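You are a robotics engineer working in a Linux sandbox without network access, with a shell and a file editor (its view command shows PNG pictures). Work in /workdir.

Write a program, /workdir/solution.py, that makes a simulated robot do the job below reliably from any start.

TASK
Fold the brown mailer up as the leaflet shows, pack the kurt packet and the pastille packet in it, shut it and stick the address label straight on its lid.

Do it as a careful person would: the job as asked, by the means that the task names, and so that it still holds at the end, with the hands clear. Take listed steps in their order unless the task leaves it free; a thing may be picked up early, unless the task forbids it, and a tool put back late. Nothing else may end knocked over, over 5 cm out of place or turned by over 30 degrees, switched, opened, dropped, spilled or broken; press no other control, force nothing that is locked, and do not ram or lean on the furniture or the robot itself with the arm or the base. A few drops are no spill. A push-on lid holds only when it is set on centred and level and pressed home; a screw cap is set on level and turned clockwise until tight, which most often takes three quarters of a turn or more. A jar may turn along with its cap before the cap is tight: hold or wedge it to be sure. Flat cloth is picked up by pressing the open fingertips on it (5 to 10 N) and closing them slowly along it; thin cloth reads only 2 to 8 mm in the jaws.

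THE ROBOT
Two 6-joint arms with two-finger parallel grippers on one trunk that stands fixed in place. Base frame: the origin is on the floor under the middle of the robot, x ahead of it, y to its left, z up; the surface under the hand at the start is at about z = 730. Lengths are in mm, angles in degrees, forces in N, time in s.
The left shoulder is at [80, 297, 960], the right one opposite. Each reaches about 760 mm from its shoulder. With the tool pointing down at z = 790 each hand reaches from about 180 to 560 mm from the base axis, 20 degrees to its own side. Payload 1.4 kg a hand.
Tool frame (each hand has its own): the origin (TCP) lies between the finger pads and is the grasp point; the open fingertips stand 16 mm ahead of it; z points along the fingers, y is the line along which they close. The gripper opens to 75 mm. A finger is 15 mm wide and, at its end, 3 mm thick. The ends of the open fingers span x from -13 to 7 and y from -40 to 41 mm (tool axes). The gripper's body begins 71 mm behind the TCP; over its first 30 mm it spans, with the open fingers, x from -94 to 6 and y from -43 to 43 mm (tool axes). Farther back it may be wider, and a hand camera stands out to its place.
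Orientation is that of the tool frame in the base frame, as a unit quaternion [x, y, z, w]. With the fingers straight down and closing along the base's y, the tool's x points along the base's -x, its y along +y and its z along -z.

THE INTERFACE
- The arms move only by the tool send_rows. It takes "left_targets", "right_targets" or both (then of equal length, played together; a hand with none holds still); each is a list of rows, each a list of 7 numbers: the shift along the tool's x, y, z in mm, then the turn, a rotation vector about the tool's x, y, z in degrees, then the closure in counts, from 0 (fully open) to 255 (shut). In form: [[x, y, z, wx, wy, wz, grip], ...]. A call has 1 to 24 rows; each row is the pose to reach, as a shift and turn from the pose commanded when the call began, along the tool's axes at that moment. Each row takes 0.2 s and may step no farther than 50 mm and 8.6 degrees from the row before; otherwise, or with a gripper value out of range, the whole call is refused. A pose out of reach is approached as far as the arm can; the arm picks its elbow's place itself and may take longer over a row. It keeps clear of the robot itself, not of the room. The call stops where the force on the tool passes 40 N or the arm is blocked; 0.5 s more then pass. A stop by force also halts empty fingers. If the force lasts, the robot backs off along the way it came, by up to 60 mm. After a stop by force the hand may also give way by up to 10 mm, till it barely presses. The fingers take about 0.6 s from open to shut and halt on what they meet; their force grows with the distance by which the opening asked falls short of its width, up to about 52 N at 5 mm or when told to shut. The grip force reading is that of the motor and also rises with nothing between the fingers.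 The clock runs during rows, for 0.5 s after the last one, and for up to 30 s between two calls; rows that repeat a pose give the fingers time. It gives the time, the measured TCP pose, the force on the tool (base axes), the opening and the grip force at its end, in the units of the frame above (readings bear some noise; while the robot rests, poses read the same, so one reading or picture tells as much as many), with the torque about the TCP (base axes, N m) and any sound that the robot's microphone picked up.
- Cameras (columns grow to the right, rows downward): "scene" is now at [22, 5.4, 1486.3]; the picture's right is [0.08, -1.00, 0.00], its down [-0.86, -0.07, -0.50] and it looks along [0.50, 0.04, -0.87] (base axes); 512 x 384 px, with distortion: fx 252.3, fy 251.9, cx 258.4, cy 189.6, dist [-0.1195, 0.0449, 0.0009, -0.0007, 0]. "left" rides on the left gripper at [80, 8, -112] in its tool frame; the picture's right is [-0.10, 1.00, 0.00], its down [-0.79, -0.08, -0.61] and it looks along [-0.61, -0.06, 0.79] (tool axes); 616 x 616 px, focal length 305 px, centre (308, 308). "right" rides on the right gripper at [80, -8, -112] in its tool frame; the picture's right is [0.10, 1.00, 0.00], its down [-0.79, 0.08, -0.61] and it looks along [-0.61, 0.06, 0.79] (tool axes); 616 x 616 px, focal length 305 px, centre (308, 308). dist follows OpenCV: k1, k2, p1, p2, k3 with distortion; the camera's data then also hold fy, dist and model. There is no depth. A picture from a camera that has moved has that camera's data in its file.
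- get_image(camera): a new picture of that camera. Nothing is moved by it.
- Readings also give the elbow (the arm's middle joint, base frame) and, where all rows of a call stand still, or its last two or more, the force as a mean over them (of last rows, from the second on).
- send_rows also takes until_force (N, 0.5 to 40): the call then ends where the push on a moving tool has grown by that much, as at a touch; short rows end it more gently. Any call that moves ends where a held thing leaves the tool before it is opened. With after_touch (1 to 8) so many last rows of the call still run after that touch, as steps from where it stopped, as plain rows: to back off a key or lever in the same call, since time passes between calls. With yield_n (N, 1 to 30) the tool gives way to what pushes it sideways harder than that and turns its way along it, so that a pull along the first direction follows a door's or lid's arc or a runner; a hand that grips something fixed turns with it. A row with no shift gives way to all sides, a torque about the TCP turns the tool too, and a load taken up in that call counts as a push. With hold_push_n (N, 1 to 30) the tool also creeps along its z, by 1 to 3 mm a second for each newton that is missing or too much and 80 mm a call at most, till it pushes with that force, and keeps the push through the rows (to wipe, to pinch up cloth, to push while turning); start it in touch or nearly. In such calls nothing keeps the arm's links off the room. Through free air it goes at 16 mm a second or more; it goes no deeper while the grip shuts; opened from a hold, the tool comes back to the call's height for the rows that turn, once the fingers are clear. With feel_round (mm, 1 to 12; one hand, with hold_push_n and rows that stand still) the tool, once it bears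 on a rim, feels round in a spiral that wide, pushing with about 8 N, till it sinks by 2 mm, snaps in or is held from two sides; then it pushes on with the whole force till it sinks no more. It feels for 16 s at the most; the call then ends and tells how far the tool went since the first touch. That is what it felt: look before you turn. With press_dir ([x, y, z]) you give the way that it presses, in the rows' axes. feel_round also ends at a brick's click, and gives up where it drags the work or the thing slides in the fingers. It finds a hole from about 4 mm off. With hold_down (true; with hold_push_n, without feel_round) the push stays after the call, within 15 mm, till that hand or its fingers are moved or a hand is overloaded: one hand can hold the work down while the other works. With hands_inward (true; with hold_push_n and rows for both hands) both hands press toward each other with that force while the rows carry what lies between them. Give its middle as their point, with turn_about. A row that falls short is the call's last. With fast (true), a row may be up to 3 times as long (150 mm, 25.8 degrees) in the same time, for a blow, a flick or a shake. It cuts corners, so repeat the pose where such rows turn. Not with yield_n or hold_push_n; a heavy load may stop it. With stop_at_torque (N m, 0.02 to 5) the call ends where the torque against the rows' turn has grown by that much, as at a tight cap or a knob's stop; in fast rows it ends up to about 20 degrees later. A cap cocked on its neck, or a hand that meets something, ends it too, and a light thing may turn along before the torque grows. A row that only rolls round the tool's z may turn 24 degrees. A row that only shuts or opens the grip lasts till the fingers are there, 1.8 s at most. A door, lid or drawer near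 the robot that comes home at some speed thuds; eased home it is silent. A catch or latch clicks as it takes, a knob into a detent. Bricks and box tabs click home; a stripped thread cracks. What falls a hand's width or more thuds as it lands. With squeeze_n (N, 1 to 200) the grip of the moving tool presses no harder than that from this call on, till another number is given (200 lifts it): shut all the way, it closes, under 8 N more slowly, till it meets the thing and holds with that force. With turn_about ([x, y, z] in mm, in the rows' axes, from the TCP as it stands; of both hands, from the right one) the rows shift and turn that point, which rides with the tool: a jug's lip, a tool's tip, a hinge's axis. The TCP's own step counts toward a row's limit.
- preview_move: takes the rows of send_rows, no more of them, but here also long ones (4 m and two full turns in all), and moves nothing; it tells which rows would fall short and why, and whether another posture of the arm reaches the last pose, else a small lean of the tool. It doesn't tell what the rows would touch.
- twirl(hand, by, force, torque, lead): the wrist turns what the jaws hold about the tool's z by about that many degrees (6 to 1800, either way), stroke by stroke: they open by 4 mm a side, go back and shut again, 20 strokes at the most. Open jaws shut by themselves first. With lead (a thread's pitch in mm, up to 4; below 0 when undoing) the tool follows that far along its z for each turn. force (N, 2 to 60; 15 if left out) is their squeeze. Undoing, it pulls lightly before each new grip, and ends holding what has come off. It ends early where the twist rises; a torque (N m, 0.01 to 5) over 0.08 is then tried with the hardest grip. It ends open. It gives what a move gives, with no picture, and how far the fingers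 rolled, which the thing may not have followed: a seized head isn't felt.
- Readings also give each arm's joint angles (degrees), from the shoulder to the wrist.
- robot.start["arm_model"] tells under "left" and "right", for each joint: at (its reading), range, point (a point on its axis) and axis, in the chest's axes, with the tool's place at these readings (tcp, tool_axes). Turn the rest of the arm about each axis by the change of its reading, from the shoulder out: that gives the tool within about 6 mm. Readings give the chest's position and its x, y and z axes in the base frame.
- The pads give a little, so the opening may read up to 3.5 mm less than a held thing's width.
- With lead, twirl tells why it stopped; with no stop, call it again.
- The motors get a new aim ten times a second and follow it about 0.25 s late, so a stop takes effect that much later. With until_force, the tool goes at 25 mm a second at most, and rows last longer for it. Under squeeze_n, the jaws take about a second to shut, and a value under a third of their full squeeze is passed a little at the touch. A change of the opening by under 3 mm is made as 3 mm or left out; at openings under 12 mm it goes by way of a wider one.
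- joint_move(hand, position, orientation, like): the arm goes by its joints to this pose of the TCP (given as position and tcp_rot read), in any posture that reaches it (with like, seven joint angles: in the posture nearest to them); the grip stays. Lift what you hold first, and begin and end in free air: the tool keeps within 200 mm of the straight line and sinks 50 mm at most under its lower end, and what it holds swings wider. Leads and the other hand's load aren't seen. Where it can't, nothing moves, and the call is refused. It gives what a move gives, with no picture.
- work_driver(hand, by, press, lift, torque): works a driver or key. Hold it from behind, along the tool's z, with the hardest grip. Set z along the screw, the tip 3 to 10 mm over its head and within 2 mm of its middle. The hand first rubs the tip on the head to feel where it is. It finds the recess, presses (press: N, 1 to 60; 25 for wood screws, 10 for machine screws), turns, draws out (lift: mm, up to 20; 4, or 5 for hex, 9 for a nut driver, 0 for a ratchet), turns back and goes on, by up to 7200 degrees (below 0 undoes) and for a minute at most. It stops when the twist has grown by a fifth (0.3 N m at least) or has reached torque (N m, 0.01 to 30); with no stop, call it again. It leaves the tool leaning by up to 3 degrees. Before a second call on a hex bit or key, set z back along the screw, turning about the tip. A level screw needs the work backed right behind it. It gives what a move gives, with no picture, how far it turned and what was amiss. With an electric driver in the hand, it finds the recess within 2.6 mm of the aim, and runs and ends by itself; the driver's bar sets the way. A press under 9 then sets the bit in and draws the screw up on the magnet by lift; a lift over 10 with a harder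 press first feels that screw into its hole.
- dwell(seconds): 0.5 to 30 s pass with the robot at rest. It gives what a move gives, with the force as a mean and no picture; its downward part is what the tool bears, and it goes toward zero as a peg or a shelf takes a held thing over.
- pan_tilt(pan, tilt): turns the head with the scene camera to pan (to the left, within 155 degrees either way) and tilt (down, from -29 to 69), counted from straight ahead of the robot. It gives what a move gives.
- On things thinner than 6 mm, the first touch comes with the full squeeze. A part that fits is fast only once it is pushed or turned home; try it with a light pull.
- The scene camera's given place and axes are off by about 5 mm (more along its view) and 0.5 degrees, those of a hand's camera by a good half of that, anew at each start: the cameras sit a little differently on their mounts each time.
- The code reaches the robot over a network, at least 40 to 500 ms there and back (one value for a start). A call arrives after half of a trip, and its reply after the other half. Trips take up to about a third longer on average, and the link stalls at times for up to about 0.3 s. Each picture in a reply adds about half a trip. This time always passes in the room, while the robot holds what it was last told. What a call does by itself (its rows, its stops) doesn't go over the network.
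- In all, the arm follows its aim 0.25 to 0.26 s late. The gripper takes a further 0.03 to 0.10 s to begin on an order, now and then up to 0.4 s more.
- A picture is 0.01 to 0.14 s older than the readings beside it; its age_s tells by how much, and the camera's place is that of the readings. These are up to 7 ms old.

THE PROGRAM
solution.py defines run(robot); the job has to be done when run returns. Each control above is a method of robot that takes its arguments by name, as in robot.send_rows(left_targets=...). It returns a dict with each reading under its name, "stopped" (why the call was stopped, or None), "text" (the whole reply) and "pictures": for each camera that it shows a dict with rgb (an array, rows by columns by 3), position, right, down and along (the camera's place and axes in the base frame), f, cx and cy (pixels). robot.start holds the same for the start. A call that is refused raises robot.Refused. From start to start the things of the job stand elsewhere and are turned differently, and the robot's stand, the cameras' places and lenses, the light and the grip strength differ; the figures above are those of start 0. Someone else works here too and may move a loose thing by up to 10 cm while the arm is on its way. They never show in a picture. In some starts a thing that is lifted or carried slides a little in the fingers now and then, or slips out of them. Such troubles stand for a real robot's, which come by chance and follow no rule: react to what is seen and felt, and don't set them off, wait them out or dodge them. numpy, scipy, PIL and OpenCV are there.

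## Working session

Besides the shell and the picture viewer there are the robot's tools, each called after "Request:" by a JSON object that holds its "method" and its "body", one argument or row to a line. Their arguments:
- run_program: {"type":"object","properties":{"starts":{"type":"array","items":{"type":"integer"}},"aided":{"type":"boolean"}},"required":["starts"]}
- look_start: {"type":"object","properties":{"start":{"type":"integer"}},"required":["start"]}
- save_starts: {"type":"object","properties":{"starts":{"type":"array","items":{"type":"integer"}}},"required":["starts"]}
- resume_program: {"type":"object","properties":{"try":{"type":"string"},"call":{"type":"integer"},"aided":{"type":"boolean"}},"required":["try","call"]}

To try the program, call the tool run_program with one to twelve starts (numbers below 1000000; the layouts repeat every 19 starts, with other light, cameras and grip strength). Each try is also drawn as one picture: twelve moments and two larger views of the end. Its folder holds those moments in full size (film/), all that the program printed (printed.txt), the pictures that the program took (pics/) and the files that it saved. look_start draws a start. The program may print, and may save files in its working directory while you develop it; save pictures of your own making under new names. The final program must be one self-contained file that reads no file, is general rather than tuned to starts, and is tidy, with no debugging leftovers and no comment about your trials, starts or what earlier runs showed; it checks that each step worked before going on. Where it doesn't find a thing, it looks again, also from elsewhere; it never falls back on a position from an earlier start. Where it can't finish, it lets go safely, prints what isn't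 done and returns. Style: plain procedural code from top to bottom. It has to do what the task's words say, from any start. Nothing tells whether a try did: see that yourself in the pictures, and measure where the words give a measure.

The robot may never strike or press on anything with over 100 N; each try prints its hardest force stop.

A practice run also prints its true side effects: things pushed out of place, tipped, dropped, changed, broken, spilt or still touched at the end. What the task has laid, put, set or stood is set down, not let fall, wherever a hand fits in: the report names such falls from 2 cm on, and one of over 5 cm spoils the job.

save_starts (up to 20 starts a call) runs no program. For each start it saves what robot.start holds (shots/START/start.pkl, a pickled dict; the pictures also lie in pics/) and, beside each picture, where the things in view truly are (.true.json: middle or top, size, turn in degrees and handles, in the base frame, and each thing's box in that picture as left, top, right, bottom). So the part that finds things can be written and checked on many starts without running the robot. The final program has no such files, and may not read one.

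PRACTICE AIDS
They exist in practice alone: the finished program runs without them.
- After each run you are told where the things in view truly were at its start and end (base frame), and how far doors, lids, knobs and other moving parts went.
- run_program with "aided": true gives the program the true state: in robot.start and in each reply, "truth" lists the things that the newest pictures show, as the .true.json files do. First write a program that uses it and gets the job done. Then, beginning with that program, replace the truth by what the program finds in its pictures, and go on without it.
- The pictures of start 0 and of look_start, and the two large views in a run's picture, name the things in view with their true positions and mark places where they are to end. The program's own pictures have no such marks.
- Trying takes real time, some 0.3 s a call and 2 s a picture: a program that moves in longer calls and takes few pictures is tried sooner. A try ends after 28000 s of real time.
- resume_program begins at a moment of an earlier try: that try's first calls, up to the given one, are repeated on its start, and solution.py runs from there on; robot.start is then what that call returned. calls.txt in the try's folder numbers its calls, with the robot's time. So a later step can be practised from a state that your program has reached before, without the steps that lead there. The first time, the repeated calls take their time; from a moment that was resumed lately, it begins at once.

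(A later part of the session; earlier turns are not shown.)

```bash
cd /workdir; cat src/a_arm.py; cat src/dev.py; cat exp.py; cat exp_plain.py
```

```text
"""Folds the brown mailer, packs the two packets, shuts it and sticks the label on its lid."""
import re
from types import SimpleNamespace

import cv2
import numpy as np
from scipy.ndimage import map_coordinates
from scipy.optimize import least_squares
from scipy.spatial import cKDTree
from scipy.spatial.transform import Rotation as Rot

S = SimpleNamespace()  # what the program knows of the robot and the room
TABLE = 730.0
UP = np.array([0.0, 0.0, 1.0])


class GiveUp(Exception):
    """A step could not be done."""


class Stopped(GiveUp):
    """The robot ended a move by itself."""


# ---------------------------------------------------------------- geometry

def vec(*v):
    return np.array(v, float)


def unit(v):
    return np.asarray(v, float) / np.linalg.norm(v)


def sin(a):
    return np.sin(np.radians(a))


def cos(a):
    return np.cos(np.radians(a))


def wrap(a, period=360.0):
    return (a + period / 2) % period - period / 2


def rx(a):
    c, s = cos(a), sin(a)
    return np.array([[1, 0, 0], [0, c, -s], [0, s, c]])


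def ry(a):
    c, s = cos(a), sin(a)
    return np.array([[c, 0, s], [0, 1, 0], [-s, 0, c]])


def rz(a):
    c, s = cos(a), sin(a)
    return np.array([[c, -s, 0], [s, c, 0], [0, 0, 1]])


def turn(rotvec):
    return Rot.from_rotvec(np.array(rotvec, float), degrees=True).as_matrix()


def turn_of(R):
    return Rot.from_matrix(R).as_rotvec(degrees=True)


def pose(p, R):
    T = np.eye(4)
    T[:3, :3], T[:3, 3] = R, p
    return T


def inverse(T):
    return pose(-T[:3, :3].T @ T[:3, 3], T[:3, :3].T)


def apply(T, P):
    return np.asarray(P, float) @ T[:3, :3].T + T[:3, 3]


def nudge(x, pivot=(0, 0, 0)):
    """A small turn x[:3] about the pivot, then a shift x[3:]."""
    R = turn(x[:3])
    return pose(pivot - R @ pivot + x[3:6], R)


def tool(z, y):
    """The tool's axes with the fingers along z, closing as nearly along y as can be."""
    z = unit(z)
    y = unit(y - z * (z @ y))
    return np.column_stack([np.cross(y, z), y, z])


def robust_fit(residuals, x, scales, plain):
    """Gauss-Newton steps that discount misses beyond each scale in turn, but for the last few, plain, ones."""
    for scale in scales:
        r = residuals(x)
        J = np.column_stack([(residuals(x + d) - r) / 0.01 for d in 0.01 * np.eye(len(x))])
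        step = np.zeros(len(x))
        for _ in range(6):
            weight = 1 / (1 + ((r + J @ step) / scale) ** 2)
            weight[len(r) - plain:] = 1
            step = -np.linalg.solve((J.T * weight) @ J + 1e-9 * np.eye(len(x)), (J.T * weight) @ r)
        x = x + step
    return x


DOWN = tool([0, 0, -1], [0, 1, 0])


# ---------------------------------------------------------------- the arms

SIDE = {'left': 1.0, 'right': -1.0}
OTHER = {'left': 'right', 'right': 'left'}
Q_LOW, Q_HIGH = vec(-148, -88, 22, -88, 2, -118), vec(173, 118, 175, 88, 178, 118)
UPPER_ARM, FOREARM, ELBOW_SET, WRIST = 264.0, 245.0, 60.0, 74.0
HAND, HAND_MASS = vec(44.2, 0, 166.4), vec(26, 0, 76)
PLAY = vec(0.35, 1.28, 1.02, 0.95, 0.95, 0.85)  # degrees by which friction holds a joint back
SAG = vec(0, 0.17, 0.22, 0, 0.15, 0)
STIFFNESS = vec(80, 80, 80, 10, 10, 10)  # N m per radian
FLEX = 0.08  # the gears give by this much more, unseen by the readings
DROOP = 0.00056  # degrees for each kg mm
TIP, PALM = vec(4.5, 0, 16), vec(5, 0, -71)


def shoulder(h):
    return vec(60, 300 * SIDE[h], 960)


def reach_to(h, p):
    return np.linalg.norm((p - shoulder(h))[:2])


def chain(h, q):
    """The tool's pose as the robot reckons it, and a point on and the direction of each axis."""
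    s = SIDE[h]
    R1 = rz(-s * q[0])
    R2 = R1 @ ry(q[1])
    R3 = R2 @ ry(q[2])
    R4 = R3 @ ry(q[3])
    R5 = R4 @ rx(-s * (q[4] - 90))
    R6 = R5 @ rz(-s * q[5])
    P = np.cumsum([shoulder(h), R1[:, 0] * 20, R2[:, 2] * UPPER_ARM, R3 @ [-ELBOW_SET, 0, FOREARM],
                   R4[:, 2] * WRIST, np.zeros(3)], axis=0)
    axes = np.array([-s * UP, R1[:, 1], R1[:, 1], R1[:, 1], -s * R4[:, 0], -s * R5[:, 2]])
    return pose(P[5] + R6 @ HAND, R6), P, axes


def plain_joints(h, T):
    """The joint angles that give this pose by the robot's own reckoning."""
    s, R = SIDE[h], T[:3, :3]
    w = T[:3, 3] - R @ HAND - shoulder(h)
    heading = np.degrees(np.arctan2(w[1], w[0]))
    M = rz(-heading) @ R
    side = -np.degrees(np.arcsin(np.clip(M[1, 2], -1, 1)))
    pitch = np.degrees(np.arctan2(M[0, 2], M[2, 2])) % 360
    N = (ry(pitch) @ rx(side)).T @ M
    roll = np.degrees(np.arctan2(N[1, 0], N[0, 0]))
    r, z = np.hypot(w[0], w[1]) - 20 - WRIST * sin(pitch), w[2] - WRIST * cos(pitch)
    fore = np.hypot(FOREARM, ELBOW_SET)
    bend = np.arccos(np.clip((r * r + z * z - UPPER_ARM ** 2 - fore ** 2) / (2 * UPPER_ARM * fore), -1, 1))
    q2 = np.degrees(np.arctan2(r, z) - np.arctan2(fore * np.sin(bend), UPPER_ARM + fore * np.cos(bend)))
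    q3 = np.degrees(bend + np.arctan2(ELBOW_SET, FOREARM))
    return vec(-s * heading, q2, q3, pitch - q2 - q3, 90 - s * side, -s * roll)


def droop(q):
    """Degrees by which the arm's own weight bends its gears."""
    elbow = UPPER_ARM * sin(q[1])
    wrist = FOREARM * sin(q[1] + q[2]) - ELBOW_SET * cos(q[1] + q[2])
    beyond = 2.1 * wrist + 145 * sin(q[1] + q[2] + q[3])
    pitch = q[1] + q[2] + q[3]
    hand = rx(90 - q[4]) @ rz(-q[5]) @ HAND_MASS
    levers = np.cross([(0, 1, 0), (-1, 0, 0), rx(90 - q[4]) @ -UP], [hand + WRIST * UP, hand, hand]) @ vec(sin(pitch), 0, -cos(pitch))
    return DROOP * np.r_[0, 3.3 * elbow + beyond, beyond, 10 * levers]


def tool_pose(h, q, err=None):
    """Where the tool truly is at these readings; err holds the joints' and the mount's errors."""
    err = S.err[h] if err is None else err
    return nudge(err[6:12], shoulder(h)) @ chain(h, q + droop(q) + err[:6])[0]


def joints_for(h, p, R, point=TIP):
    """The readings at which that point of the tool truly is at p, with the axes R."""
    err = S.err[h]
    q = plain_joints(h, inverse(nudge(err[6:12], shoulder(h))) @ pose(p - R @ point, R)) - err[:6]
    return q - droop(q - droop(q))


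def joint_margin(q):
    return min((q - Q_LOW).min(), (Q_HIGH - q).min())


def margin_of(h, w):
    return joint_margin(joints_for(h, w.p, w.R, TIP if w.point is None else w.point))


def joints(h):
    return np.delete(np.array(S.last[h + '_joint angles'], float), 2)


def give(h, arm):
    """Degrees by which each motor has to lead so that the tool bears the wanted force."""
    T, P, axes = chain(h, arm.aim + S.err[h][:6])
    return np.degrees(np.cross(axes, apply(T, arm.point) - P) @ arm.force / 1000 / STIFFNESS)


def true_joints(h):
    return joints(h) - FLEX * give(h, S.arm[h])


def where(h, point=None):
    return apply(tool_pose(h, true_joints(h)), S.arm[h].point if point is None else point)


def width(h):
    return S.last[h + '_gripper_width']


def counts(opening):
    return int(np.clip(round(255 * (1 - opening / 75)), 0, 255))


def balls(h, q, opening, err=None):
    """Balls (x, y, z, radius) that stand for the fingers (the first six), the hand and the forearm."""
    err = S.err[h] if err is None else err
    T, P, _ = chain(h, q + droop(q) + err[:6])
    y = opening / 2
    hand = [(x, s * (y + dy), z, r) for x, dy, z, r in ((4, 1, 13, 3), (-5, 3, -8, 11), (-16, 4, -35, 18)) for s in (1, -1)]
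    hand += [(x, 25 * s, -82, 21) for x in (-15, -73) for s in (1, -1)]
    hand += [(-44, 0, -115, 35), (-44, 0, -165, 35), (20, 0, -118, 14), (50, 0, -118, 14), (80, 0, -116, 24)]
    hand = np.array(hand, float)
    arm = [P[4], P[3]] + [P[2] + (P[3] - P[2]) * t for t in (0, 0.25, 0.5, 0.75)]
    middles = apply(nudge(err[6:12], shoulder(h)), np.vstack([apply(T, hand[:, :3]), arm]))
    return np.column_stack([middles, np.r_[hand[:, 3], [38] * len(arm)]])


def gap_to_block(B, low, high):
    return (np.linalg.norm(np.maximum(np.maximum(low - B[:, :3], B[:, :3] - high), 0), axis=1) - B[:, 3]).min()


def gap_to_stand(h, B):
    column = gap_to_block(B[:-5], shoulder(h) - (0, 0, 100), shoulder(h) + (0, 0, 40)) - 55
    return min(column, gap_to_block(B, vec(-300, -400, 805), vec(168, 400, 897)))


def gap_to_things(B):
    """From these balls to the feeder and to the foot of the leaflet."""
    return (np.hypot(on_map(S.clear, B), np.maximum(0, B[:, 2] - TABLE - 75)) - B[:, 3]).min()


def gap_between(A, B):
    return (np.linalg.norm(A[:, None, :3] - B[None, :, :3], axis=2) - A[:, None, 3] - B[None, :, 3]).min()


def room(h, p, R, opening=0.0, point=TIP, others=None):
    """Millimetres to spare in this pose: to the joints' ends, the robot's stand, the table, other balls."""
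    q = joints_for(h, p, R, point)
    B = balls(h, q, opening)
    spare = [4 * (joint_margin(q) - 3), gap_to_stand(h, B) - 20, 2 * ((B[6:, 2] - B[6:, 3]).min() - TABLE - 8), gap_to_things(B) - 7]
    return min(spare if others is None else spare + [gap_between(B, others) - 15])


def lean(heading, angle, roll=0.0):
    """A tool whose top leans by angle toward heading; at roll 0 the camera is on that side too."""
    return rz(heading + 180) @ ry(-angle) @ rz(roll) @ DOWN


def take_readings_as_aim(h):
    arm = S.arm[h]
    arm.aim, arm.lead, arm.trim, arm.force = joints(h), np.zeros(6), np.zeros(6), np.zeros(3)
    arm.sent = chain(h, arm.aim)[0]


def way(p, R, force=(0, 0, 0), opening=None, point=None, step=30.0, swing=6.0, hold=0):
    """A place for a point of the tool, the force to bear there, and mm and degrees a row."""
    return SimpleNamespace(p=np.array(p, float), R=R, force=np.array(force, float), opening=opening,
                           point=point, step=step, swing=swing, hold=hold)


def plan_rows(h, ways):
    """Aims that lead the soft joints by their friction and by the give under the force."""
    arm, rows = SimpleNamespace(**vars(S.arm[h])), []
    for w in ways:
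        arm.point = arm.point if w.point is None else np.array(w.point, float)
        arm.opening = arm.opening if w.opening is None else w.opening
        T = tool_pose(h, arm.aim)
        p0, R0, force0 = apply(T, arm.point), T[:3, :3], arm.force
        swing = turn_of(R0.T @ w.R)
        n = max(1, int(np.ceil(max(np.linalg.norm(w.p - p0) / w.step, np.linalg.norm(swing) / w.swing) - 1e-3)))
        for t in np.minimum(np.arange(1, n + w.hold + 1) / n, 1):
            q = joints_for(h, p0 + (w.p - p0) * t, R0 @ turn(swing * t), arm.point)
            if joint_margin(q) < 0:
                say('beyond reach', h, caller(), w.p.round(), q.round())
            arm.lead = np.clip(arm.lead + 6 * (q - arm.aim), -PLAY, PLAY)
            arm.aim, arm.force = q, force0 + (w.force - force0) * t
            arm.sent = chain(h, np.clip(q + arm.lead + arm.trim - SAG + (1 + FLEX) * give(h, arm), Q_LOW, Q_HIGH))[0]
            rows.append(SimpleNamespace(**vars(arm)))
    return rows


def go(ways, **options):
    """Moves the hands named in ways together; False if the robot stopped on the way."""
    plans = {h: plan_rows(h, w if isinstance(w, list) else [w]) for h, w in ways.items()}
    return play([{h: plan[min(i, len(plan) - 1)] for h, plan in plans.items()} for i in range(max(map(len, plans.values())))], **options)


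def play(aims, snaps=0, **options):
    """Sends aims in rows that are short enough; so many times it goes on where card has snapped away from the fingers."""
    hands, longest = list(aims[0]), 3 if options.get('fast') else 1
    rows = [{h: S.arm[h] for h in hands}]
    for after in aims:
        before = rows[-1]
        steps = {h: inverse(before[h].sent) @ after[h].sent for h in hands}
        parts = max(max(np.linalg.norm(D[:3, 3]) / 49, np.linalg.norm(turn_of(D[:3, :3])) / 8.4) for D in steps.values())
        parts = max(1, int(np.ceil(parts / longest)))
        for t in np.arange(1, parts + 1) / parts:
            rows.append({h: SimpleNamespace(**vars(after[h])) for h in hands})
            for h, D in steps.items():
                rows[-1][h].sent = before[h].sent @ pose(D[:3, 3] * t, turn(turn_of(D[:3, :3]) * t))
    for i in range(1, len(rows), 24):
        part, targets = rows[i:i + 24], {}
        for h in hands:
            steps = [inverse(S.arm[h].sent) @ row[h].sent for row in part]
            targets[h + '_targets'] = [D[:3, 3].tolist() + turn_of(D[:3, :3]).tolist() + [counts(row[h].opening)]
                                       for D, row in zip(steps, part)]
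        heard(S.robot.send_rows(**targets, **options))
        stop = re.search(r'stopped in row (\d+)', S.last['text'])
        done = min(int(stop[1]), len(part)) if stop else len(part)
        S.arm.update({h: SimpleNamespace(**vars(arm)) for h, arm in part[done - 1].items()})
        if S.last['stopped'] or 'out of reach' in S.last['text']:
            for h in SIDE:
                take_readings_as_aim(h)
                S.unsure.add(h)
            return snaps > 0 and 'left the tool' in S.last['text'] and play(rows[i + done - 1:], snaps - 1, **options)
    return True


def stay(h, **changes):
    """A way that keeps the hand's present aim."""
    arm = S.arm[h]
    T = tool_pose(h, arm.aim)
    return way(apply(T, arm.point), T[:3, :3], **{'force': arm.force, **changes})


def drawn_in(h, p, R, point=TIP):
    """That place, moved toward the shoulder till the elbow is well bent: a stretched arm swings and misreads forces."""
    nearer = p + np.arange(0, 200, 5)[:, None] * unit((shoulder(h) - p) * (1, 1, 0))
    return next((near for near in nearer if joints_for(h, near, R, point)[2] > 36), p)


def route(h, p, R, opening=None, point=TIP, over=0.0):
    """Long rows through free air: up to the height over, across with each joint turning the short way, down to p."""
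    T = tool_pose(h, S.arm[h].aim)
    start, end = (drawn_in(h, np.r_[v[:2], over], axes, point) if over > v[2] else v for v, axes in ((apply(T, point), T[:3, :3]), (p, R)))
    q0, q1 = joints_for(h, start, T[:3, :3], point), joints_for(h, end, R, point)
    swing = np.linalg.norm(turn_of(T[:3, :3].T @ R))
    n = 1 + int(np.ceil(max(np.linalg.norm(end - start) / 70, abs(q1 - q0).max() / 15, swing / 14)))
    ways = [way(start, T[:3, :3], point=point, step=45)] if over > apply(T, point)[2] + 1 else []
    for t in np.interp(np.arange(1, n + 1), [0, 1, n - 1, n], [0, 0.5, n - 1.5, n - 1]) / (n - 1) if n > 2 else (0.5, 1):
        place, axes = start + (end - start) * t, tool_pose(h, q0 + (q1 - q0) * t)[:3, :3]
        place = drawn_in(h, place, axes, point) if t < 1 else place
        place[0] += max(0, 25 - gap_to_stand(h, balls(h, joints_for(h, place, axes, point), 75))) * (t < 1)
        ways.append(way(place, axes, opening=opening, point=point, step=120, swing=22))
    return ways + [way(p, R, step=35)]


def fly(routes):
    """Takes hands along routes; one of two waits for the other where they would come too close."""
    if len(routes) == 2:
        bodies = {h: [balls(h, arm.aim, arm.opening) for arm in [S.arm[h]] + plan_rows(h, routes[h])] for h in SIDE}

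        def gap(choice):
            late, wait = choice
            A, B = bodies[late][:1] * wait + bodies[late], bodies[OTHER[late]]
< truncated lines 380-442 >
...'sound') or r.get('sounds'): say('  SOUND',r.get('sound'),r.get('sounds'))
    if 'truth' in r: S.truth=r['truth']
    record(r)
def start_no():
    m=re.search(r'start(\d+)',os.getcwd());return int(m.group(1)) if m else None
def truth(): return {t['name'].replace('brown mailer ',''):t for t in getattr(S,'truth',None) or S.robot.start.get('truth',[])}
def snap(c):
    r=S.robot.get_image(camera=c)
    if 'truth' in r: S.truth=r['truth']
    return r['pictures'][c]
def M(*p): return apply(S.M,p)
def Md(*d): return S.M[:3,:3]@np.array(d,float)
def true_frame():
    m=truth()['brown mailer'];S.M=pose([m['centre'][0],m['centre'][1],730],rz(m['yaw']))
SHORT={'front wall':'F','back wall':'B','lid':'lid','tuck flap':'tuck'}
for _s in('left','right'):
    for _a,_b in(('front ear','fe'),('back ear','be'),('outer wall','o'),('wall top','t'),('inner wall','i'),('lid wing','w')): SHORT[_s+' '+_a]=_b+_s[0].upper()
def angles(): return {SHORT.get(k,k):round(v['now']) for k,v in truth().items() if abs(v.get('now',0))>1}
def rep(h,tag=''):
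    m=truth().get('brown mailer',{})
    say(tag,h[0],'t',S.last['time_s'],'at',apply(inverse(S.M),where(h)),'dq',true_joints(h)-S.arm[h].aim,'F',S.M[:3,:3].T@S.last[h+'_ft_force'],'w',width(h),m.get('centre'),m.get('yaw'),m.get('tilt'),str(angles()).replace("'",''))
def checkpoint(name):
    d={k:v for k,v in vars(S).items() if k not in('robot','views','rounds','overview','fits','found','rec')};d['last']={k:v for k,v in S.last.items() if k!='pictures'}
    pickle.dump(d,open(f'/workdir/ck/{start_no()}_{S.last["time_s"]:.1f}.pkl','wb'));say('CHECKPOINT',name,S.last['time_s'])
def restore(robot):
    import glob
    t=robot.start['time_s']
    if t<0.5: return False
    fs=glob.glob(f'/workdir/ck/{start_no()}_*.pkl');f=min(fs,key=lambda f:(round(abs(float(f.rsplit('_',1)[1][:-4])-t),1),-os.path.getmtime(f)))
    vars(S).update(pickle.load(open(f,'rb')));S.robot=robot;say('RESTORED',f,t);return True
LONG={'front wall':'front','back wall':'back','lid':'lid','tuck flap':'tuck'}
for _s in('left','right'):
    for _a,_b in(('front ear','front ear'),('back ear','back ear'),('outer wall','outer'),('wall top','top'),('inner wall','inner'),('lid wing','wing')): LONG[_s+' '+_a]=_s+' '+_b
def true_box():
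    t=truth();b=dict(getattr(S,'box',None) or flat_blank(0,0,0));m=t.get('brown mailer')
    if m: b.update(x=m['centre'][0],y=m['centre'][1],yaw=m['yaw'])
    b.update({LONG[k]:v['now'] for k,v in t.items() if k in LONG});return b
def draw_fit(view,box,camera=None,size=400):
    camera=camera_pose(view) if camera is None else camera;im=view.rgb.copy();k=3 if view.name=='scene' else 1
    if hasattr(view,'kind'): im[view.kind==0]=im[view.kind==0]//2+[0,0,70]
    e=find_edges(view,camera,box,3) if hasattr(view,'kind') else None
    im=cv2.resize(im,None,fx=k,fy=k,interpolation=cv2.INTER_CUBIC)
    for T,slab in zip(frames(box).values(),SLABS): cv2.polylines(im,[np.rint(((pixels(view,camera,apply(T,slab.mean(0)))+.5)*k-.5).clip(-4000,4000)).astype(np.int32)],True,(255,255,0),1)
    if e:
        for p in e.uv: cv2.circle(im,tuple(np.rint((p+.5)*k-.5).astype(int).tolist()),2,(0,255,0),-1)
    if k==3:
        u,v=((pixels(view,camera,vec(box['x']+30,box['y'],760)))*3).astype(int);u=np.clip(u,308,1228);v=np.clip(v,308,844);im=im[v-308:v+308,u-308:u+308]
    else: im=im[::-1,::-1]
    return cv2.resize(im,(size,size),interpolation=cv2.INTER_AREA)
def sheet(ims,path,cols=4):
    ims=list(ims)+[ims[0]*0]*(-len(ims)%cols);cv2.imwrite(path,np.vstack([np.hstack(ims[i:i+cols]) for i in range(0,len(ims),cols)])[...,::-1])
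def seen(views,spread,share):
    t=true_box();S.nlook=getattr(S,'nlook',0)+1
    say('  LOOK',S.nlook,'t%.0f'%S.last['time_s'],'share %.2f'%share,' '.join('%s %.0f(%.0f)'%(n,S.box[n],t[n]) for n in spread))
    sheet([draw_fit(v,S.box) for v in views],'look%02d.jpg'%S.nlook,len(views))
    pickle.dump(([SimpleNamespace(**{k:x for k,x in vars(v).items() if k not in('red','light','kind')}) for v in views],S.err,S.mount,S.box,t,spread),open('look%02d.pkl'%S.nlook,'wb'))
_move=move
def rel(h): return apply(inverse(frames(S.box)['base']),where(h))
def brief(tag=''):
    m=truth().get('brown mailer',{});B=inverse(frames(S.box)['base'])
    if getattr(S,'slip',0) and m:
        TB=inverse(frames(true_box())['base']);say('    ',tag,*['%s on%s off%s F%s'%(h[0],apply(TB,where(h)).round().astype(int),(where(h)-stay(h).p).round().astype(int),np.round(S.last[h+'_ft_force']).astype(int)) for h in S.moved],m['centre'],m['yaw']);return
    say('   ',tag,'t%.1f'%S.last['time_s'],*['%s aim%s off%s w%.0f'%(h[0],apply(B,stay(h).p).round().astype(int),(B[:3,:3]@(where(h)-stay(h).p)).round().astype(int),width(h))+(' f%s'%(B[:3,:3]@S.last[h+'_ft_force']).round().astype(int) if getattr(S,'forces',0) else '') for h in S.moved[:1]],'box',apply(B,m.get('centre',[0,0,0])).round().astype(int),'%.0f'%wrap(m.get('yaw',0)-S.box['yaw']),' '.join('%s%d'%(k,v) for k,v in sorted(angles().items()) if not getattr(S,'only',None) or re.search(S.only,k)))
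def move(ways,**o):
    k=getattr(S,'trace',0);S.moved=list(ways)
    if not k or o.get('until_force'): return _move(ways,**o)
    ways={h:[SimpleNamespace(**{**vars(w),'hold':0}) for w in(W if isinstance(W,list) else[W]) for _ in range(w.hold+1)] for h,W in ways.items()}
    for i in range(0,max(map(len,ways.values())),k):
        try: _move({h:W[i:i+k] for h,W in ways.items() if W[i:i+k]},**o)
        finally: both('') if getattr(S,'both',0) else brief('row%d'%(i+k))
def get_picture(name): return snap(name)

def friction_reading(h,q):
    T,P,axes=chain(h,q);J=np.linalg.inv(np.hstack([np.cross(axes,T[:3,3]-P)/1000,axes]))[:3]*STIFFNESS*np.radians(PLAY)
    return np.linalg.norm(J@np.array(np.meshgrid(*[[-1,1]]*6)).reshape(6,-1),axis=0).max()
def card_points(box):
    out=[];names=[]
    for (n,p),T in zip(PANELS.items(),frames(box).values()):
        lo,hi=p.outline.min(0),p.outline.max(0);g=np.mgrid[lo[0]:hi[0]:4,lo[1]:hi[1]:4].reshape(2,-1).T
        g=np.array([q for q in g if cv2.pointPolygonTest(p.outline.astype(np.float32),tuple(map(float,q)),False)>=0])
        out.append(apply(T,np.insert(g,2,1.5,axis=1)));names+=[n]*len(g)
    return np.vstack(out),names
def graze(routes,tag,least=6,first=0):
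    if not hasattr(S,'box'): return
    P,names=card_points(S.box);tree=cKDTree(P);bodies={}
    for h,W in routes.items():
        worst=(99,);prev=S.arm[h]
        for i,arm in enumerate(plan_rows(h,W if isinstance(W,list) else [W])):
            for t in(.5,1):
                B=balls(h,prev.aim+(arm.aim-prev.aim)*t,arm.opening)[first:];d,k=tree.query(B[:,:3]);d=d-B[:,3];j=d.argmin()
                g=gap_to_stand(h,balls(h,prev.aim+(arm.aim-prev.aim)*t,arm.opening))-8
                if g<worst[0]: worst=(round(g),'row',i,'stand')
                if d[j]<worst[0]: worst=(round(d[j]),'row',i,'ball',int(j+first),names[k[j]])
            prev=arm
        f=sys._getframe(1)
        while f.f_code.co_name in('move','go','fly'): f=f.f_back
        if worst[0]<least: say('  GRAZE',tag,'t%.0f'%S.last['time_s'],h,f.f_code.co_name,place_of(S.box),*worst)
if 'mock' in os.getcwd():
    _fly=fly;_go=go
    def fly(routes): graze(routes,'fly');_fly(routes)
    def go(ways,**o):
        if not o.get('fast'): graze(ways,'move',4,6)
        for h,W in ways.items():
            rows=plan_rows(h,W if isinstance(W,list) else [W]);w=max((friction_reading(h,a.aim),i) for i,a in enumerate(rows))
            f=sys._getframe(1)
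            while f.f_code.co_name in('move','go','fly'): f=f.f_back
            if w[0]>24: say('  GRAZE friction t%.0f'%S.last['time_s'],'fly' if o.get('fast') else 'move',h,round(w[0]),rows[w[1]].aim.round(),f.f_code.co_name)
        r=_go(ways,**o);g=gap_between(*[balls(h,S.arm[h].aim,S.arm[h].opening) for h in SIDE])
        if g<15: say('  GRAZE arms t%.0f'%S.last['time_s'],round(g),*[rel(h).round() for h in SIDE])
        return r

def fine(h,tag):
    b=true_box();B=inverse(frames(b)['base']);tip=apply(B@frames(b)[h+' inner'],(ACROSS[h]*231.5,33,1.5));z=B[:3,:3]@tool_pose(h,true_joints(h))[:3,2]
    say('    ',tag,h[0],'t%.1f'%S.last['time_s'],'o%.1f t%.1f i%.1f F%.1f B%.1f'%tuple(b[n] for n in(h+' outer',h+' top',h+' inner','front','back')),'tab x%.1f z%.1f'%(abs(tip[0]),tip[2]),'tip',apply(B,where(h)).round().astype(int),'tilt %.0f'%np.degrees(np.arcsin(z[0]*ACROSS[h])),'w%.1f g%.0f'%(width(h),S.last[h+'_gripper_force']),'boxtilt',truth().get('brown mailer',{}).get('tilt'),'z',*[truth().get(n,{}).get('centre',[0]*3)[2]-763 for n in('front wall','back wall','left outer wall')])
def both(tag):
    b=true_box();B=inverse(frames(b)['base'])
    say('    ',tag,'t%.1f'%S.last['time_s'],'B%.1f lid%.1f tuck%.1f wL%.1f wR%.1f'%tuple(b[n] for n in('back','lid','tuck','left wing','right wing')),'box',place_of(b),truth().get('brown mailer',{}).get('centre',[0]*3)[2],truth().get('brown mailer',{}).get('tilt'),*['%s%s off%s rot%s f%s'%(h[0],apply(B,where(h)).round().astype(int),(B[:3,:3]@(where(h)-stay(h).p)).round().astype(int),(B[:3,:3]@turn_of(tool_pose(h,true_joints(h))[:3,:3]@stay(h).R.T)).round().astype(int),(B[:3,:3]@S.last[h+'_ft_force']).round().astype(int)) for h in S.moved[:1]],'w%.1f/%.1f g%.0f'%(width('right'),S.arm['right'].opening,S.last['right_gripper_force']),'dq',joints('right')-S.arm['right'].aim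)

def lab(tag):
    if 'mock' in os.getcwd(): return
    if tag not in('pinched','peeled','over','laid','left go','end'): return
    V=[take_view(n) for n in(('left','scene') if tag in('over','laid') else ('right','scene') if tag in('pinched','peeled') else ('scene',) if tag=='left go' else ('left','right','scene'))]
    pickle.dump(([SimpleNamespace(**{k:x for k,x in vars(v).items() if k not in('red','light','kind')}) for v in V],S.err,S.mount,S.box,truth(),None),open('lab_%s.pkl'%tag,'wb'))
    t=truth().get('address label',{});b=true_box();B=inverse(frames(b)['base']);f=truth().get('label feeder',{})
    say('    LAB',tag,'t%.1f'%S.last['time_s'],t.get('centre'),t.get('yaw'),t.get('tilt'),'on box',apply(B,t.get('centre',[0,0,0])).round(),'%.0f'%wrap(t.get('yaw',0)-b['yaw']),'tip',where('right').round(),(where('right')-stay('right').p).round(),'w%.1f'%width('right'),'f',np.round(S.last['right_ft_force']),'feeder',f.get('centre'),'lid%.1f'%b['lid'],place_of(b))
def profile(tag):
    if 'mock' in os.getcwd(): return
    views=[take_view(n) for n in('scene','left','right')];b,sh=fit_mailer(views,S.box,{'x':5,'y':5,'yaw':3,'lid':8,'tuck':15});t=true_box()
    say('    PROFILE',tag,'share %.2f'%sh,*['%s %.0f(%.0f)'%(n,b[n],t[n]) for n in('x','y','yaw','lid','tuck')])

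import sys
def set_gauge():
    if truth().get('brown mailer'): S.gauge=frames(true_box())['base']@inverse(frames(S.box)['base']);say('gauge',place_of(S.box),place_of(true_box()))
def record(r):
    S.rec=r
_go0=go
def go(ways,**o):
    ok=_go0(ways,**o);m=truth().get('brown mailer')
    if not m or not hasattr(S,'box') or not S.box: return ok
    f=sys._getframe(1)
    while f.f_code.co_name in('move','go','fly'): f=f.f_back
    B=inverse(frames(true_box())['base'])@getattr(S,'gauge',np.eye(4));old=getattr(S,'old_angles',{});A={**old,**{SHORT[k]:round(v['now']) for k,v in truth().items() if k in SHORT}};S.old_angles=A
    I=lambda v:','.join('%d'%round(x) for x in v)
    open('trace.txt','a').write('%.1f %s%s %s box %s,%d,%d %s\n'%(S.last['time_s'],f.f_code.co_name,'' if ok else ' STOP',' '.join('%s %s o%s f%s w%d'%(h[0].upper(),I(apply(B,where(h))),I(B[:3,:3]@(where(h)-stay(h).p)),I(B[:3,:3]@S.last[h+'_ft_force']),width(h)) for h in ways),I(m['centre']),m['yaw'],m.get('tilt',0),' '.join('%s%d'%(k,A.get(k,0)) for k in sorted(set(A)|set(old)) if abs(A.get(k,0)-old.get(k,0))>0)))
    return ok
def hand_points(h,q,opening):
    T=tool_pose(h,q);y=opening/2+3
    P=[(x,v,z) for x in(-94,-44,6) for v in(-43,0,43) for z in(-71,-101)]+[(x,s*y,16) for x in(-9,7) for s in(1,-1)]+[(x,s*(y+8),-30) for x in(-45,7) for s in(1,-1)]
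    B=balls(h,q,opening)[10:]
    return np.vstack([apply(T,P),B[:,:3]-B[:,3:]*UP])
if 'mock' in os.getcwd():
    _go2=go
    def go(ways,**o):
        f=sys._getframe(1)
        while f.f_code.co_name in('move','go','fly'): f=f.f_back
        L=getattr(S,'things',{}).get('label')
        if L is not None and 'right' in ways and f.f_code.co_name not in('take_label','peel','scoop'):
            W=ways['right'];prev=S.arm['right'];P=[]
            for a in plan_rows('right',W if isinstance(W,list) else[W]):
                P+=[hand_points('right',prev.aim+(a.aim-prev.aim)*t,a.opening) for t in(.33,.67,1)];prev=a
            P=np.vstack(P);Q=(P-L.top)@rz(L.yaw)
            d=np.linalg.norm(np.maximum(np.maximum(vec(-60,-26,-75)-Q,Q-vec(60,92,0)),0),axis=1);k=d.argmin()
            if d[k]<22: say('  GRAZE feeder t%.0f'%S.last['time_s'],f.f_code.co_name,'gap',round(d[k]),'at',apply(inverse(frames(S.box)['base']),P[k]).round())
        return _go2(ways,**o)

_recover=recover
def recover(first=None):
    S.trace=0;S.both=0;_recover(first)

def caller():
    f=sys._getframe(1)
    while f.f_code.co_name in('move','go','fly','plan_rows','graze','<dictcomp>','<listcomp>'): f=f.f_back
    return f.f_code.co_name

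NAMES='ready front back carry sideR shift sideL lockL lockR pack wings shut label clear'.split()
STEPS=[(n,f) for n,(_,f) in zip(NAMES,STAGES)]
TRACE={'backed':0}

STOP={}
def work():
    for k,(name,f) in enumerate(STEPS):
        if k<getattr(S,'stage',0): continue
        S.trace=TRACE.get(name,0);S.only=None
        do(f);S.stage=k+1;checkpoint(name);say('   ',str(angles()).replace("'",'').replace(': ',''))
        if STOP.get(start_no())==name: return
def run(robot):
    begin(robot);restore(robot)
    try: work()
    except (GiveUp,robot.Refused) as e: say('GAVE UP',e,S.last['time_s'],S.last.get('stopped'))

_bend=bend_tuck
def bend_tuck():
    if start_no() in (324,7) and not getattr(S,'weak',0):
        S.weak=1;say('  WEAK no bend');return curl_tuck()
    _bend()
_move9=move
def move(ways,**o):
    if sys._getframe(1).f_code.co_name=='roll_over' and start_no() in (325,7) and not getattr(S,'weak2',0):
        S.weak2=1;say('  WEAK roll')
        _move9({h:w[:8] for h,w in ways.items()},**o);S.place_for['left']=S.place_for['left']+(0,35*(1 if S.place_for['left'][1]<-20 else -1),0);raise Stopped('forced')
    return _move9(ways,**o)

NAMES='ready front back carry sideR shift sideL lockL lockR pack wings shut label clear'.split()
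STEPS=[(n,f) for n,(_,f) in zip(NAMES,STAGES)]
TRACE={'backed':0}

STOP={}
def work():
    for k,(name,f) in enumerate(STEPS):
        if k<getattr(S,'stage',0): continue
        S.trace=TRACE.get(name,0);S.only=None
        do(f);S.stage=k+1;checkpoint(name);say('   ',str(angles()).replace("'",'').replace(': ',''))
        if STOP.get(start_no())==name: return
def run(robot):
    begin(robot);restore(robot)
    try: work()
    except (GiveUp,robot.Refused) as e: say('GAVE UP',e,S.last['time_s'],S.last.get('stopped'))
```

```bash
cd /workdir; sed -n 370,440p src/a_arm.py; cat src/b_model.py src/c_see.py
```

```text
def fly(routes):
    """Takes hands along routes; one of two waits for the other where they would come too close."""
    if len(routes) == 2:
        bodies = {h: [balls(h, arm.aim, arm.opening) for arm in [S.arm[h]] + plan_rows(h, routes[h])] for h in SIDE}

        def gap(choice):
            late, wait = choice
            A, B = bodies[late][:1] * wait + bodies[late], bodies[OTHER[late]]
            return min(30, *(gap_between(A[min(i, len(A) - 1)], B[min(i, len(B) - 1)]) for i in range(1, max(len(A), len(B))))) - wait / 2

        late, wait = max(((h, wait) for wait in (0, 2, 4, 7, 11) for h in SIDE), key=gap)
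        routes = {**routes, late: [stay(late)] * wait + routes[late]}
    if not go(routes, fast=True):
        raise Stopped('an arm met something on its way')


def settle(*hands, within=1.2):
    """Corrects each joint by its reading till hands that touch nothing are at their aims."""
    for _ in range(3):
        off = [h for h in hands if np.linalg.norm(where(h) - stay(h).p) > within]
        for h in off:
            arm = S.arm[h]
            miss = arm.aim - joints(h)
            miss[abs(miss) < 0.14] = 0
            short = miss * arm.lead > 0.95 * abs(miss) * PLAY
            arm.trim = arm.trim + np.clip(miss, -1, 1) * short
            arm.lead = np.where(miss == 0, arm.lead, np.sign(miss) * PLAY)
        if off:
            go({h: stay(h, hold=1) for h in off})


def anchor():
    """After a stop, makes the robot's commanded poses known again; the hands must be in free air."""
    for h in sorted(S.unsure):
        arm = S.arm[h]
        T = chain(h, arm.aim)[0]
        try:
            heard(S.robot.joint_move(hand=h, position=T[:3, 3].tolist(), orientation=Rot.from_matrix(T[:3, :3]).as_quat().tolist(),
                                     like=np.insert(arm.aim, 2, 0).tolist()))
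        except S.robot.Refused:
            say('  anchor refused', h, arm.aim)
            continue
        arm.sent, arm.lead, arm.trim = T, np.zeros(6), np.zeros(6)
        S.unsure.discard(h)


def heard(reply):
    S.last = reply
    S.clicks += reply['text'].count('click')
    note(reply)


def begin(robot):
    S.robot, S.last, S.unsure, S.clicks, S.handled, S.rounds = robot, robot.start, set(), 0, set(), []
    S.err = {'left': np.zeros(18), 'right': np.zeros(18), 'scene': np.zeros(6)}
    S.mount = {h: inverse(pose(S.last[h + '_position'], Rot.from_quat(S.last[h + '_tcp_rot']).as_matrix()))
               @ given_pose(S.last['pictures'][h]) for h in SIDE if 'pictures' in S.last and h in S.last['pictures']}
    S.arm = {h: SimpleNamespace(point=TIP, opening=75.0) for h in SIDE}
    for h in SIDE:
        take_readings_as_aim(h)


# ---------------------------------------------------------------- the mailer's shape
# Its own axes: x to its right, y from the front wall to the lid, origin under the base's middle.

def arc(x, y, radius, start, end, n):
    return [(x + radius * cos(a), y + radius * sin(a)) for a in np.linspace(start, end, n)]


def blank_panels():
    """For each panel: its parent, a point of its crease, the way it points and its outline when flat."""
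    panels = {
        'base': (None, (0, 0), (0, 0), [(-98, -64), (98, -64), (98, 64), (-98, 64)]),
        'front': ('base', (0, -64), (0, -1),
                  [(-95, -64), (-95, -126.3)] + arc(0, -126.3, 11, 180, 0, 5) + [(95, -126.3), (95, -64)]),
        'back': ('base', (0, 64), (0, 1), [(-95, 64), (95, 64), (95, 127), (-95, 127)]),
        'lid': ('back', (0, 127), (0, 1), [(-87, 127), (87, 127), (87, 251.6), (-87, 251.6)]),
        'tuck': ('lid', (0, 251.6), (0, 1),
                 [(-83.3, 251.6), (83.3, 251.6)] + arc(61.3, 286, 22, 0, 90, 4) + arc(-61.3, 286, 22, 90, 180, 4))}
    ear = [(95, 66.5), (152, 67.5), (155.3, 70.5), (155.3, 109), (132, 122.5), (95, 125)]
    wing = [(87, 129), (97, 131), (105, 134.5), (113, 140), (122, 149), (131, 163), (141.3, 181), (141.3, 225.5), (87, 245)]
    inner = [(168.2, -61), (229.3, -58.5), (229.3, -44), (231.5, -43), (231.5, -24.5), (229.3, -23.5)]
    inner += [(x, -y) for x, y in reversed(inner)]
    for side, s in ACROSS.items():
        for name, parent, crease, outline in (
                ('front ear', 'front', 95, [(x, -y) for x, y in ear]), ('back ear', 'back', 95, ear),
                ('wing', 'lid', 87, wing),
                ('outer', 'base', 98.2, [(98.2, -65.3), (161.2, -65.3), (161.2, 65.3), (98.2, 65.3)]),
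                ('top', side + ' outer', 161.2, [(161.2, -61.5), (168.2, -61.5), (168.2, 61.5), (161.2, 61.5)]),
                ('inner', side + ' top', 168.2, inner)):
            panels[side + ' ' + name] = (parent, (s * crease, 0), (s, 0), [(s * x, y) for x, y in outline])
    return {name: SimpleNamespace(parent=parent, crease=vec(*crease, CARD / 2), out=vec(*out, 0), outline=np.array(outline, float))
            for name, (parent, crease, out, outline) in panels.items()}


ACROSS = {'left': -1.0, 'right': 1.0}
CARD = 3.0
PANELS = blank_panels()
PLACE = ('x', 'y', 'yaw')
PACKING_PLACE, SHUTTING_PLACE = vec(463, 40, -90), vec(448, 52, -82)


def frames(box):
    """For each panel, the pose that takes its flat points to where they are in the room."""
    poses = {'base': pose([box['x'], box['y'], TABLE], rz(box['yaw']))}
    for name, panel in PANELS.items():
        if panel.parent:
            R = ry(-panel.out[0] * box[name]) if panel.out[0] else rx(panel.out[1] * box[name])
            poses[name] = poses[panel.parent] @ pose(panel.crease - R @ panel.crease, R)
    return poses


def on_panel(name, p, **angles):
    return apply(frames({**S.box, **angles})[name], p)


def at(x, y, z):
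    return on_panel('base', (x, y, z))


def along(x, y, z):
    return rz(S.box['yaw']) @ vec(x, y, z)


def outline_points():
    """Points along each panel's outline: the panel's number, the point, the outline's direction."""
    rows = []
    for k, panel in enumerate(PANELS.values()):
        for a, b in zip(panel.outline, np.roll(panel.outline, -1, 0)):
            length = np.linalg.norm(b - a)
            if length > 6:
                rows += [(k, *(a + (b - a) * t / length), *((b - a) / length))
                         for t in np.linspace(3, length - 3, max(1, int(length / 5)))]
    rows = np.array(rows)
    return rows[:, 0].astype(int), np.insert(rows[:, 1:3], 2, 0, axis=1), np.insert(rows[:, 3:5], 2, 0, axis=1)


EDGE_PANEL, EDGE_POINT, EDGE_WAY = outline_points()
SLABS = [np.array([np.insert(p.outline, 2, z, axis=1) for z in (0, CARD)]) for p in PANELS.values()]


def placed(box, panel, P):
    """Flat points, each with its panel's number, taken to the room."""
    T = np.array(list(frames(box).values()))[panel]
    return np.einsum('nij,nj->ni', T[:, :3, :3], P) + T[:, :3, 3]


# ---------------------------------------------------------------- pictures

def given_pose(picture):
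    U, _, V = np.linalg.svd(np.column_stack([picture[k] for k in ('right', 'down', 'along')]))
    return pose(picture['position'], U @ V)


def camera_pose(view, err=None):
    err = S.err[view.name] if err is None else err
    if view.name == 'scene':
        return view.given @ nudge(err)
    return tool_pose(view.name, view.q[view.name], err) @ S.mount[view.name] @ nudge(err[12:])


def pivot_of(view):
    """The point about which this camera's errors turn it."""
    return (view.given if view.name == 'scene' else tool_pose(view.name, view.q[view.name]))[:3, 3]


def pixels(view, camera, P):
    """Where points of the room show in the picture."""
    D = (P - camera[:3, 3]) @ camera[:3, :3]
    depth = np.maximum(D[..., 2], 5)
    x, y = D[..., 0] / depth, D[..., 1] / depth
    if view.dist is not None:
        k1, k2, p1, p2, _ = view.dist
        r2 = np.minimum(x * x + y * y, 2)
        grow = 1 + k1 * r2 + k2 * r2 * r2
        x, y = x * grow + 2 * p1 * x * y + p2 * (r2 + 2 * x * x), y * grow + p1 * (r2 + 2 * y * y) + 2 * p2 * x * y
    return np.stack([x, y], -1) * view.focal + view.centre


def sample(image, uv):
    return map_coordinates(image, [uv[..., 1], uv[..., 0]], order=1, mode='constant', cval=np.nan)


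def make_view(name, picture, q, openings):
    rgb = picture['rgb']
    soft = cv2.GaussianBlur(rgb.astype(np.float32), (0, 0), 0.5 if name == 'scene' else 0.8) + 4
    view = SimpleNamespace(name=name, rgb=rgb, q=q, given=given_pose(picture), dist=picture.get('dist'),
                           focal=vec(picture['f'], picture.get('fy', picture['f'])),
                           centre=vec(picture['cx'], picture['cy']) - 0.5,
                           red=np.log(soft[..., 0] / soft[..., 2]), light=np.log(soft.mean(2)))
    hidden, camera = np.zeros(rgb.shape[:2], np.uint8), camera_pose(view)
    for h in SIDE:
        B = balls(h, q[h], openings[h])[:10 if h == name else None]
        if name == 'scene':
            B = np.vstack([B, np.linspace(B[-4], B[-5], 9), np.linspace(B[-4], np.r_[shoulder(h), 50], 9)])
        depth = (B[:, :3] - camera[:3, 3]) @ camera[:3, 2]
        for uv, r, d in zip(pixels(view, camera, B[:, :3]), B[:, 3], depth):
            if d > r:
                cv2.circle(hidden, tuple(np.rint(uv).astype(int).tolist()), int(view.focal[0] * r / d) + 1, 1, -1)
    view.hidden = hidden > 0
    return view


def take_view(name):
    picture, q = get_picture(name), {h: true_joints(h) for h in SIDE}
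    if name in SIDE:
        q[name] += plain_joints(name, given_pose(picture) @ inverse(S.mount[name])) - joints(name)
    return make_view(name, picture, q, {h: width(h) for h in SIDE})


def silhouette(view, camera, box, shrink=1):
    mask = np.zeros([n // shrink for n in view.red.shape], np.uint8)
    for T, slab in zip(frames(box).values(), SLABS):
        uv = (pixels(view, camera, apply(T, slab)) + 0.5) / shrink - 0.5
        for face in np.rint(uv.clip(-4000, 4000) * 16).astype(np.int32):
            cv2.fillPoly(mask, [face], 1, shift=4)
    return mask


def brownness(view):
    """The redness, made up for the way that bright things look paler."""
    return view.red / np.interp(np.exp(view.light), (75, 190), (1, 0.62))


def sort_pixels(view, camera, box):
    """Marks each pixel as card (1), not card (-1) or unknown (0), by the colours round the mailer's likely place."""
    grow = 25 if view.name == 'scene' else 91
    inside = silhouette(view, camera, box)
    near = cv2.dilate(inside, np.ones((grow, grow), np.uint8)).astype(bool) & ~view.hidden
    view.kind, view.shrink = np.zeros(view.red.shape, np.float32), 1 if view.name == 'scene' else 4
    if near.any():
        near &= view.light > np.percentile(view.light[near], 90) - 1.8
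    if min((near & (inside == k)).sum() for k in (0, 1)) > 200:
        red = brownness(view)
        low, high = np.percentile(red[near & (inside == 0)], 20), np.percentile(red[near & (inside == 1)], 65)
        for _ in range(4):
            card = red > (low + high) / 2
            low, high = (np.median(np.r_[red[near & part], low]) for part in (~card, card))
        if high - low > 0.2:
            dark = view.light < np.median(view.light[near & card]) - np.where(card, 1.6, 0.4)
            view.kind[:] = np.where(card, 1, -1) * ~(view.hidden | dark | (red > high + 0.55))
    view.coarse = cv2.resize(view.kind, [n // view.shrink for n in view.kind.shape[::-1]], interpolation=cv2.INTER_AREA)


def find_edges(view, camera, box, reach):
    """Pairs points of the mailer's outline with edges between card and not card, within reach pixels."""
    panel, P = np.tile(EDGE_PANEL, 2), np.vstack([EDGE_POINT, EDGE_POINT + CARD * UP])
    world = placed(box, panel, P)
    uv = pixels(view, camera, world)
    tangent = pixels(view, camera, placed(box, panel, P + np.tile(EDGE_WAY, (2, 1)))) - uv
    normal = tangent[:, ::-1] * [1, -1] / (np.linalg.norm(tangent, axis=1)[:, None] + 1e-9)
    mask = silhouette(view, camera, box).astype(np.float32)
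    inside = np.nan_to_num(sample(mask, uv - 2.5 * normal) - sample(mask, uv + 2.5 * normal))
    normal *= np.sign(inside)[:, None]
    outermost = ((uv - np.roll(uv, len(EDGE_PANEL), 0)) * normal).sum(1) >= 0
    keep = (abs(inside) > 0.9) & outermost & (sample(mask, uv + 5 * normal) < 0.1) & ((world - camera[:3, 3]) @ camera[:3, 2] > 30)
    panel, P, uv, normal = panel[keep], P[keep], uv[keep], normal[keep]
    steps = np.arange(-reach - 3, reach + 3.1, 0.5)
    line = uv[:, None] + steps[None, :, None] * normal[:, None]
    red, kind = sample(view.red, line), np.nan_to_num(sample(view.kind, line))
    fall = np.nan_to_num(red[:, 4:-8] - red[:, 8:-4])
    usable = (kind[:, :-12] > 0.5) & (kind[:, 12:] < -0.5)
    best, i = (fall * usable * (1 - 0.3 * abs(steps[6:-6]) / reach)).argmax(1), np.arange(len(uv))
    found = usable[i, best] & (fall[i, best] > 0.1) & (best > 0) & (best < fall.shape[1] - 1)
    best = best.clip(1, fall.shape[1] - 2)
    a, b, c = (fall[i, best + k] for k in (-1, 0, 1))
    offset = steps[best + 6] + (0.25 * (a - c) / np.minimum(a - 2 * b + c, -1e-6)).clip(-0.5, 0.5)
    return SimpleNamespace(view=view, panel=panel[found], P=P[found], normal=normal[found],
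                           uv=(uv + normal * offset[:, None])[found], expected=panel[(kind != 0).all(1) | found])


def misses(edges, camera, box):
    return ((pixels(edges.view, camera, placed(box, edges.panel, edges.P)) - edges.uv) * edges.normal).sum(1)


def coverage(views, cameras, box):
    """Pixels of card within the mailer's outline, less those that aren't card."""
    return sum(v.coarse[silhouette(v, c, box, v.shrink) > 0].sum() for v, c in zip(views, cameras))


def fit_from(views, start, spread):
    """The state near this one that suits the pictures best, the share of its outline that is seen, and its coverage."""
    cameras, pivots, names, box = [camera_pose(v) for v in views], [pivot_of(v) for v in views], list(spread), start

    def merit(trial):
        return coverage(views, cameras, trial) - 6 * sum(((trial[n] - start[n]) / spread[n]) ** 2 for n in names)

    for scale in (2.0, 1.0, 0.4):
        for n in names:
            if spread[n] * scale > 1.5:
                box = max(({**box, n: box[n] + d} for d in np.linspace(-1, 1, 9) * spread[n] * scale), key=merit)
    x, prior = (np.r_[[state[n] for n in names], np.zeros(6 * len(views))] for state in (box, start))
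    slack = np.r_[[2 * spread[n] for n in names], np.repeat([(0.003, 0.05) if v.name == 'scene' else (0.15, 0.9) for v in views], 3)]

    def state(x):
        nudges = x[len(names):].reshape(-1, 6)
        return {**start, **dict(zip(names, x))}, [nudge(d, p) @ c for d, p, c in zip(nudges, pivots, cameras)]

    def residuals(x):
        trial, eyes = state(x)
        return np.concatenate([misses(e, c, trial) for e, c in zip(found, eyes)] + [(x - prior) / slack])

    for reach in (9, 5, 3):
        box, eyes = state(x)
        found = [find_edges(v, c, box, min(reach, 5) if v.name == 'scene' else reach) for v, c in zip(views, eyes)]
        x = robust_fit(residuals, x, (reach / 3, reach / 4), plain=len(x))
    x[:len(names)] = prior[:len(names)] + np.clip(x - prior, -1.5 * slack, 1.5 * slack)[:len(names)]
    box, eyes = state(x)
    share = (abs(residuals(x)[:-len(x)]) < 2).sum() / max(30, sum(len(e.expected) for e in found))
    return box, share, coverage(views, eyes, box)


def fit_mailer(views, guesses, spread):
    """The best fit to the pictures from any of these states; spread tells how far each free value may be off."""
    for view in views:
        sort_pixels(view, camera_pose(view), guesses[0])
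    fits = [fit_from(views, guess, spread) for guess in guesses];S.fits=fits
    return max(fits, key=lambda fit: fit[2] * (1 + fit[1] / 4))[:2]
```

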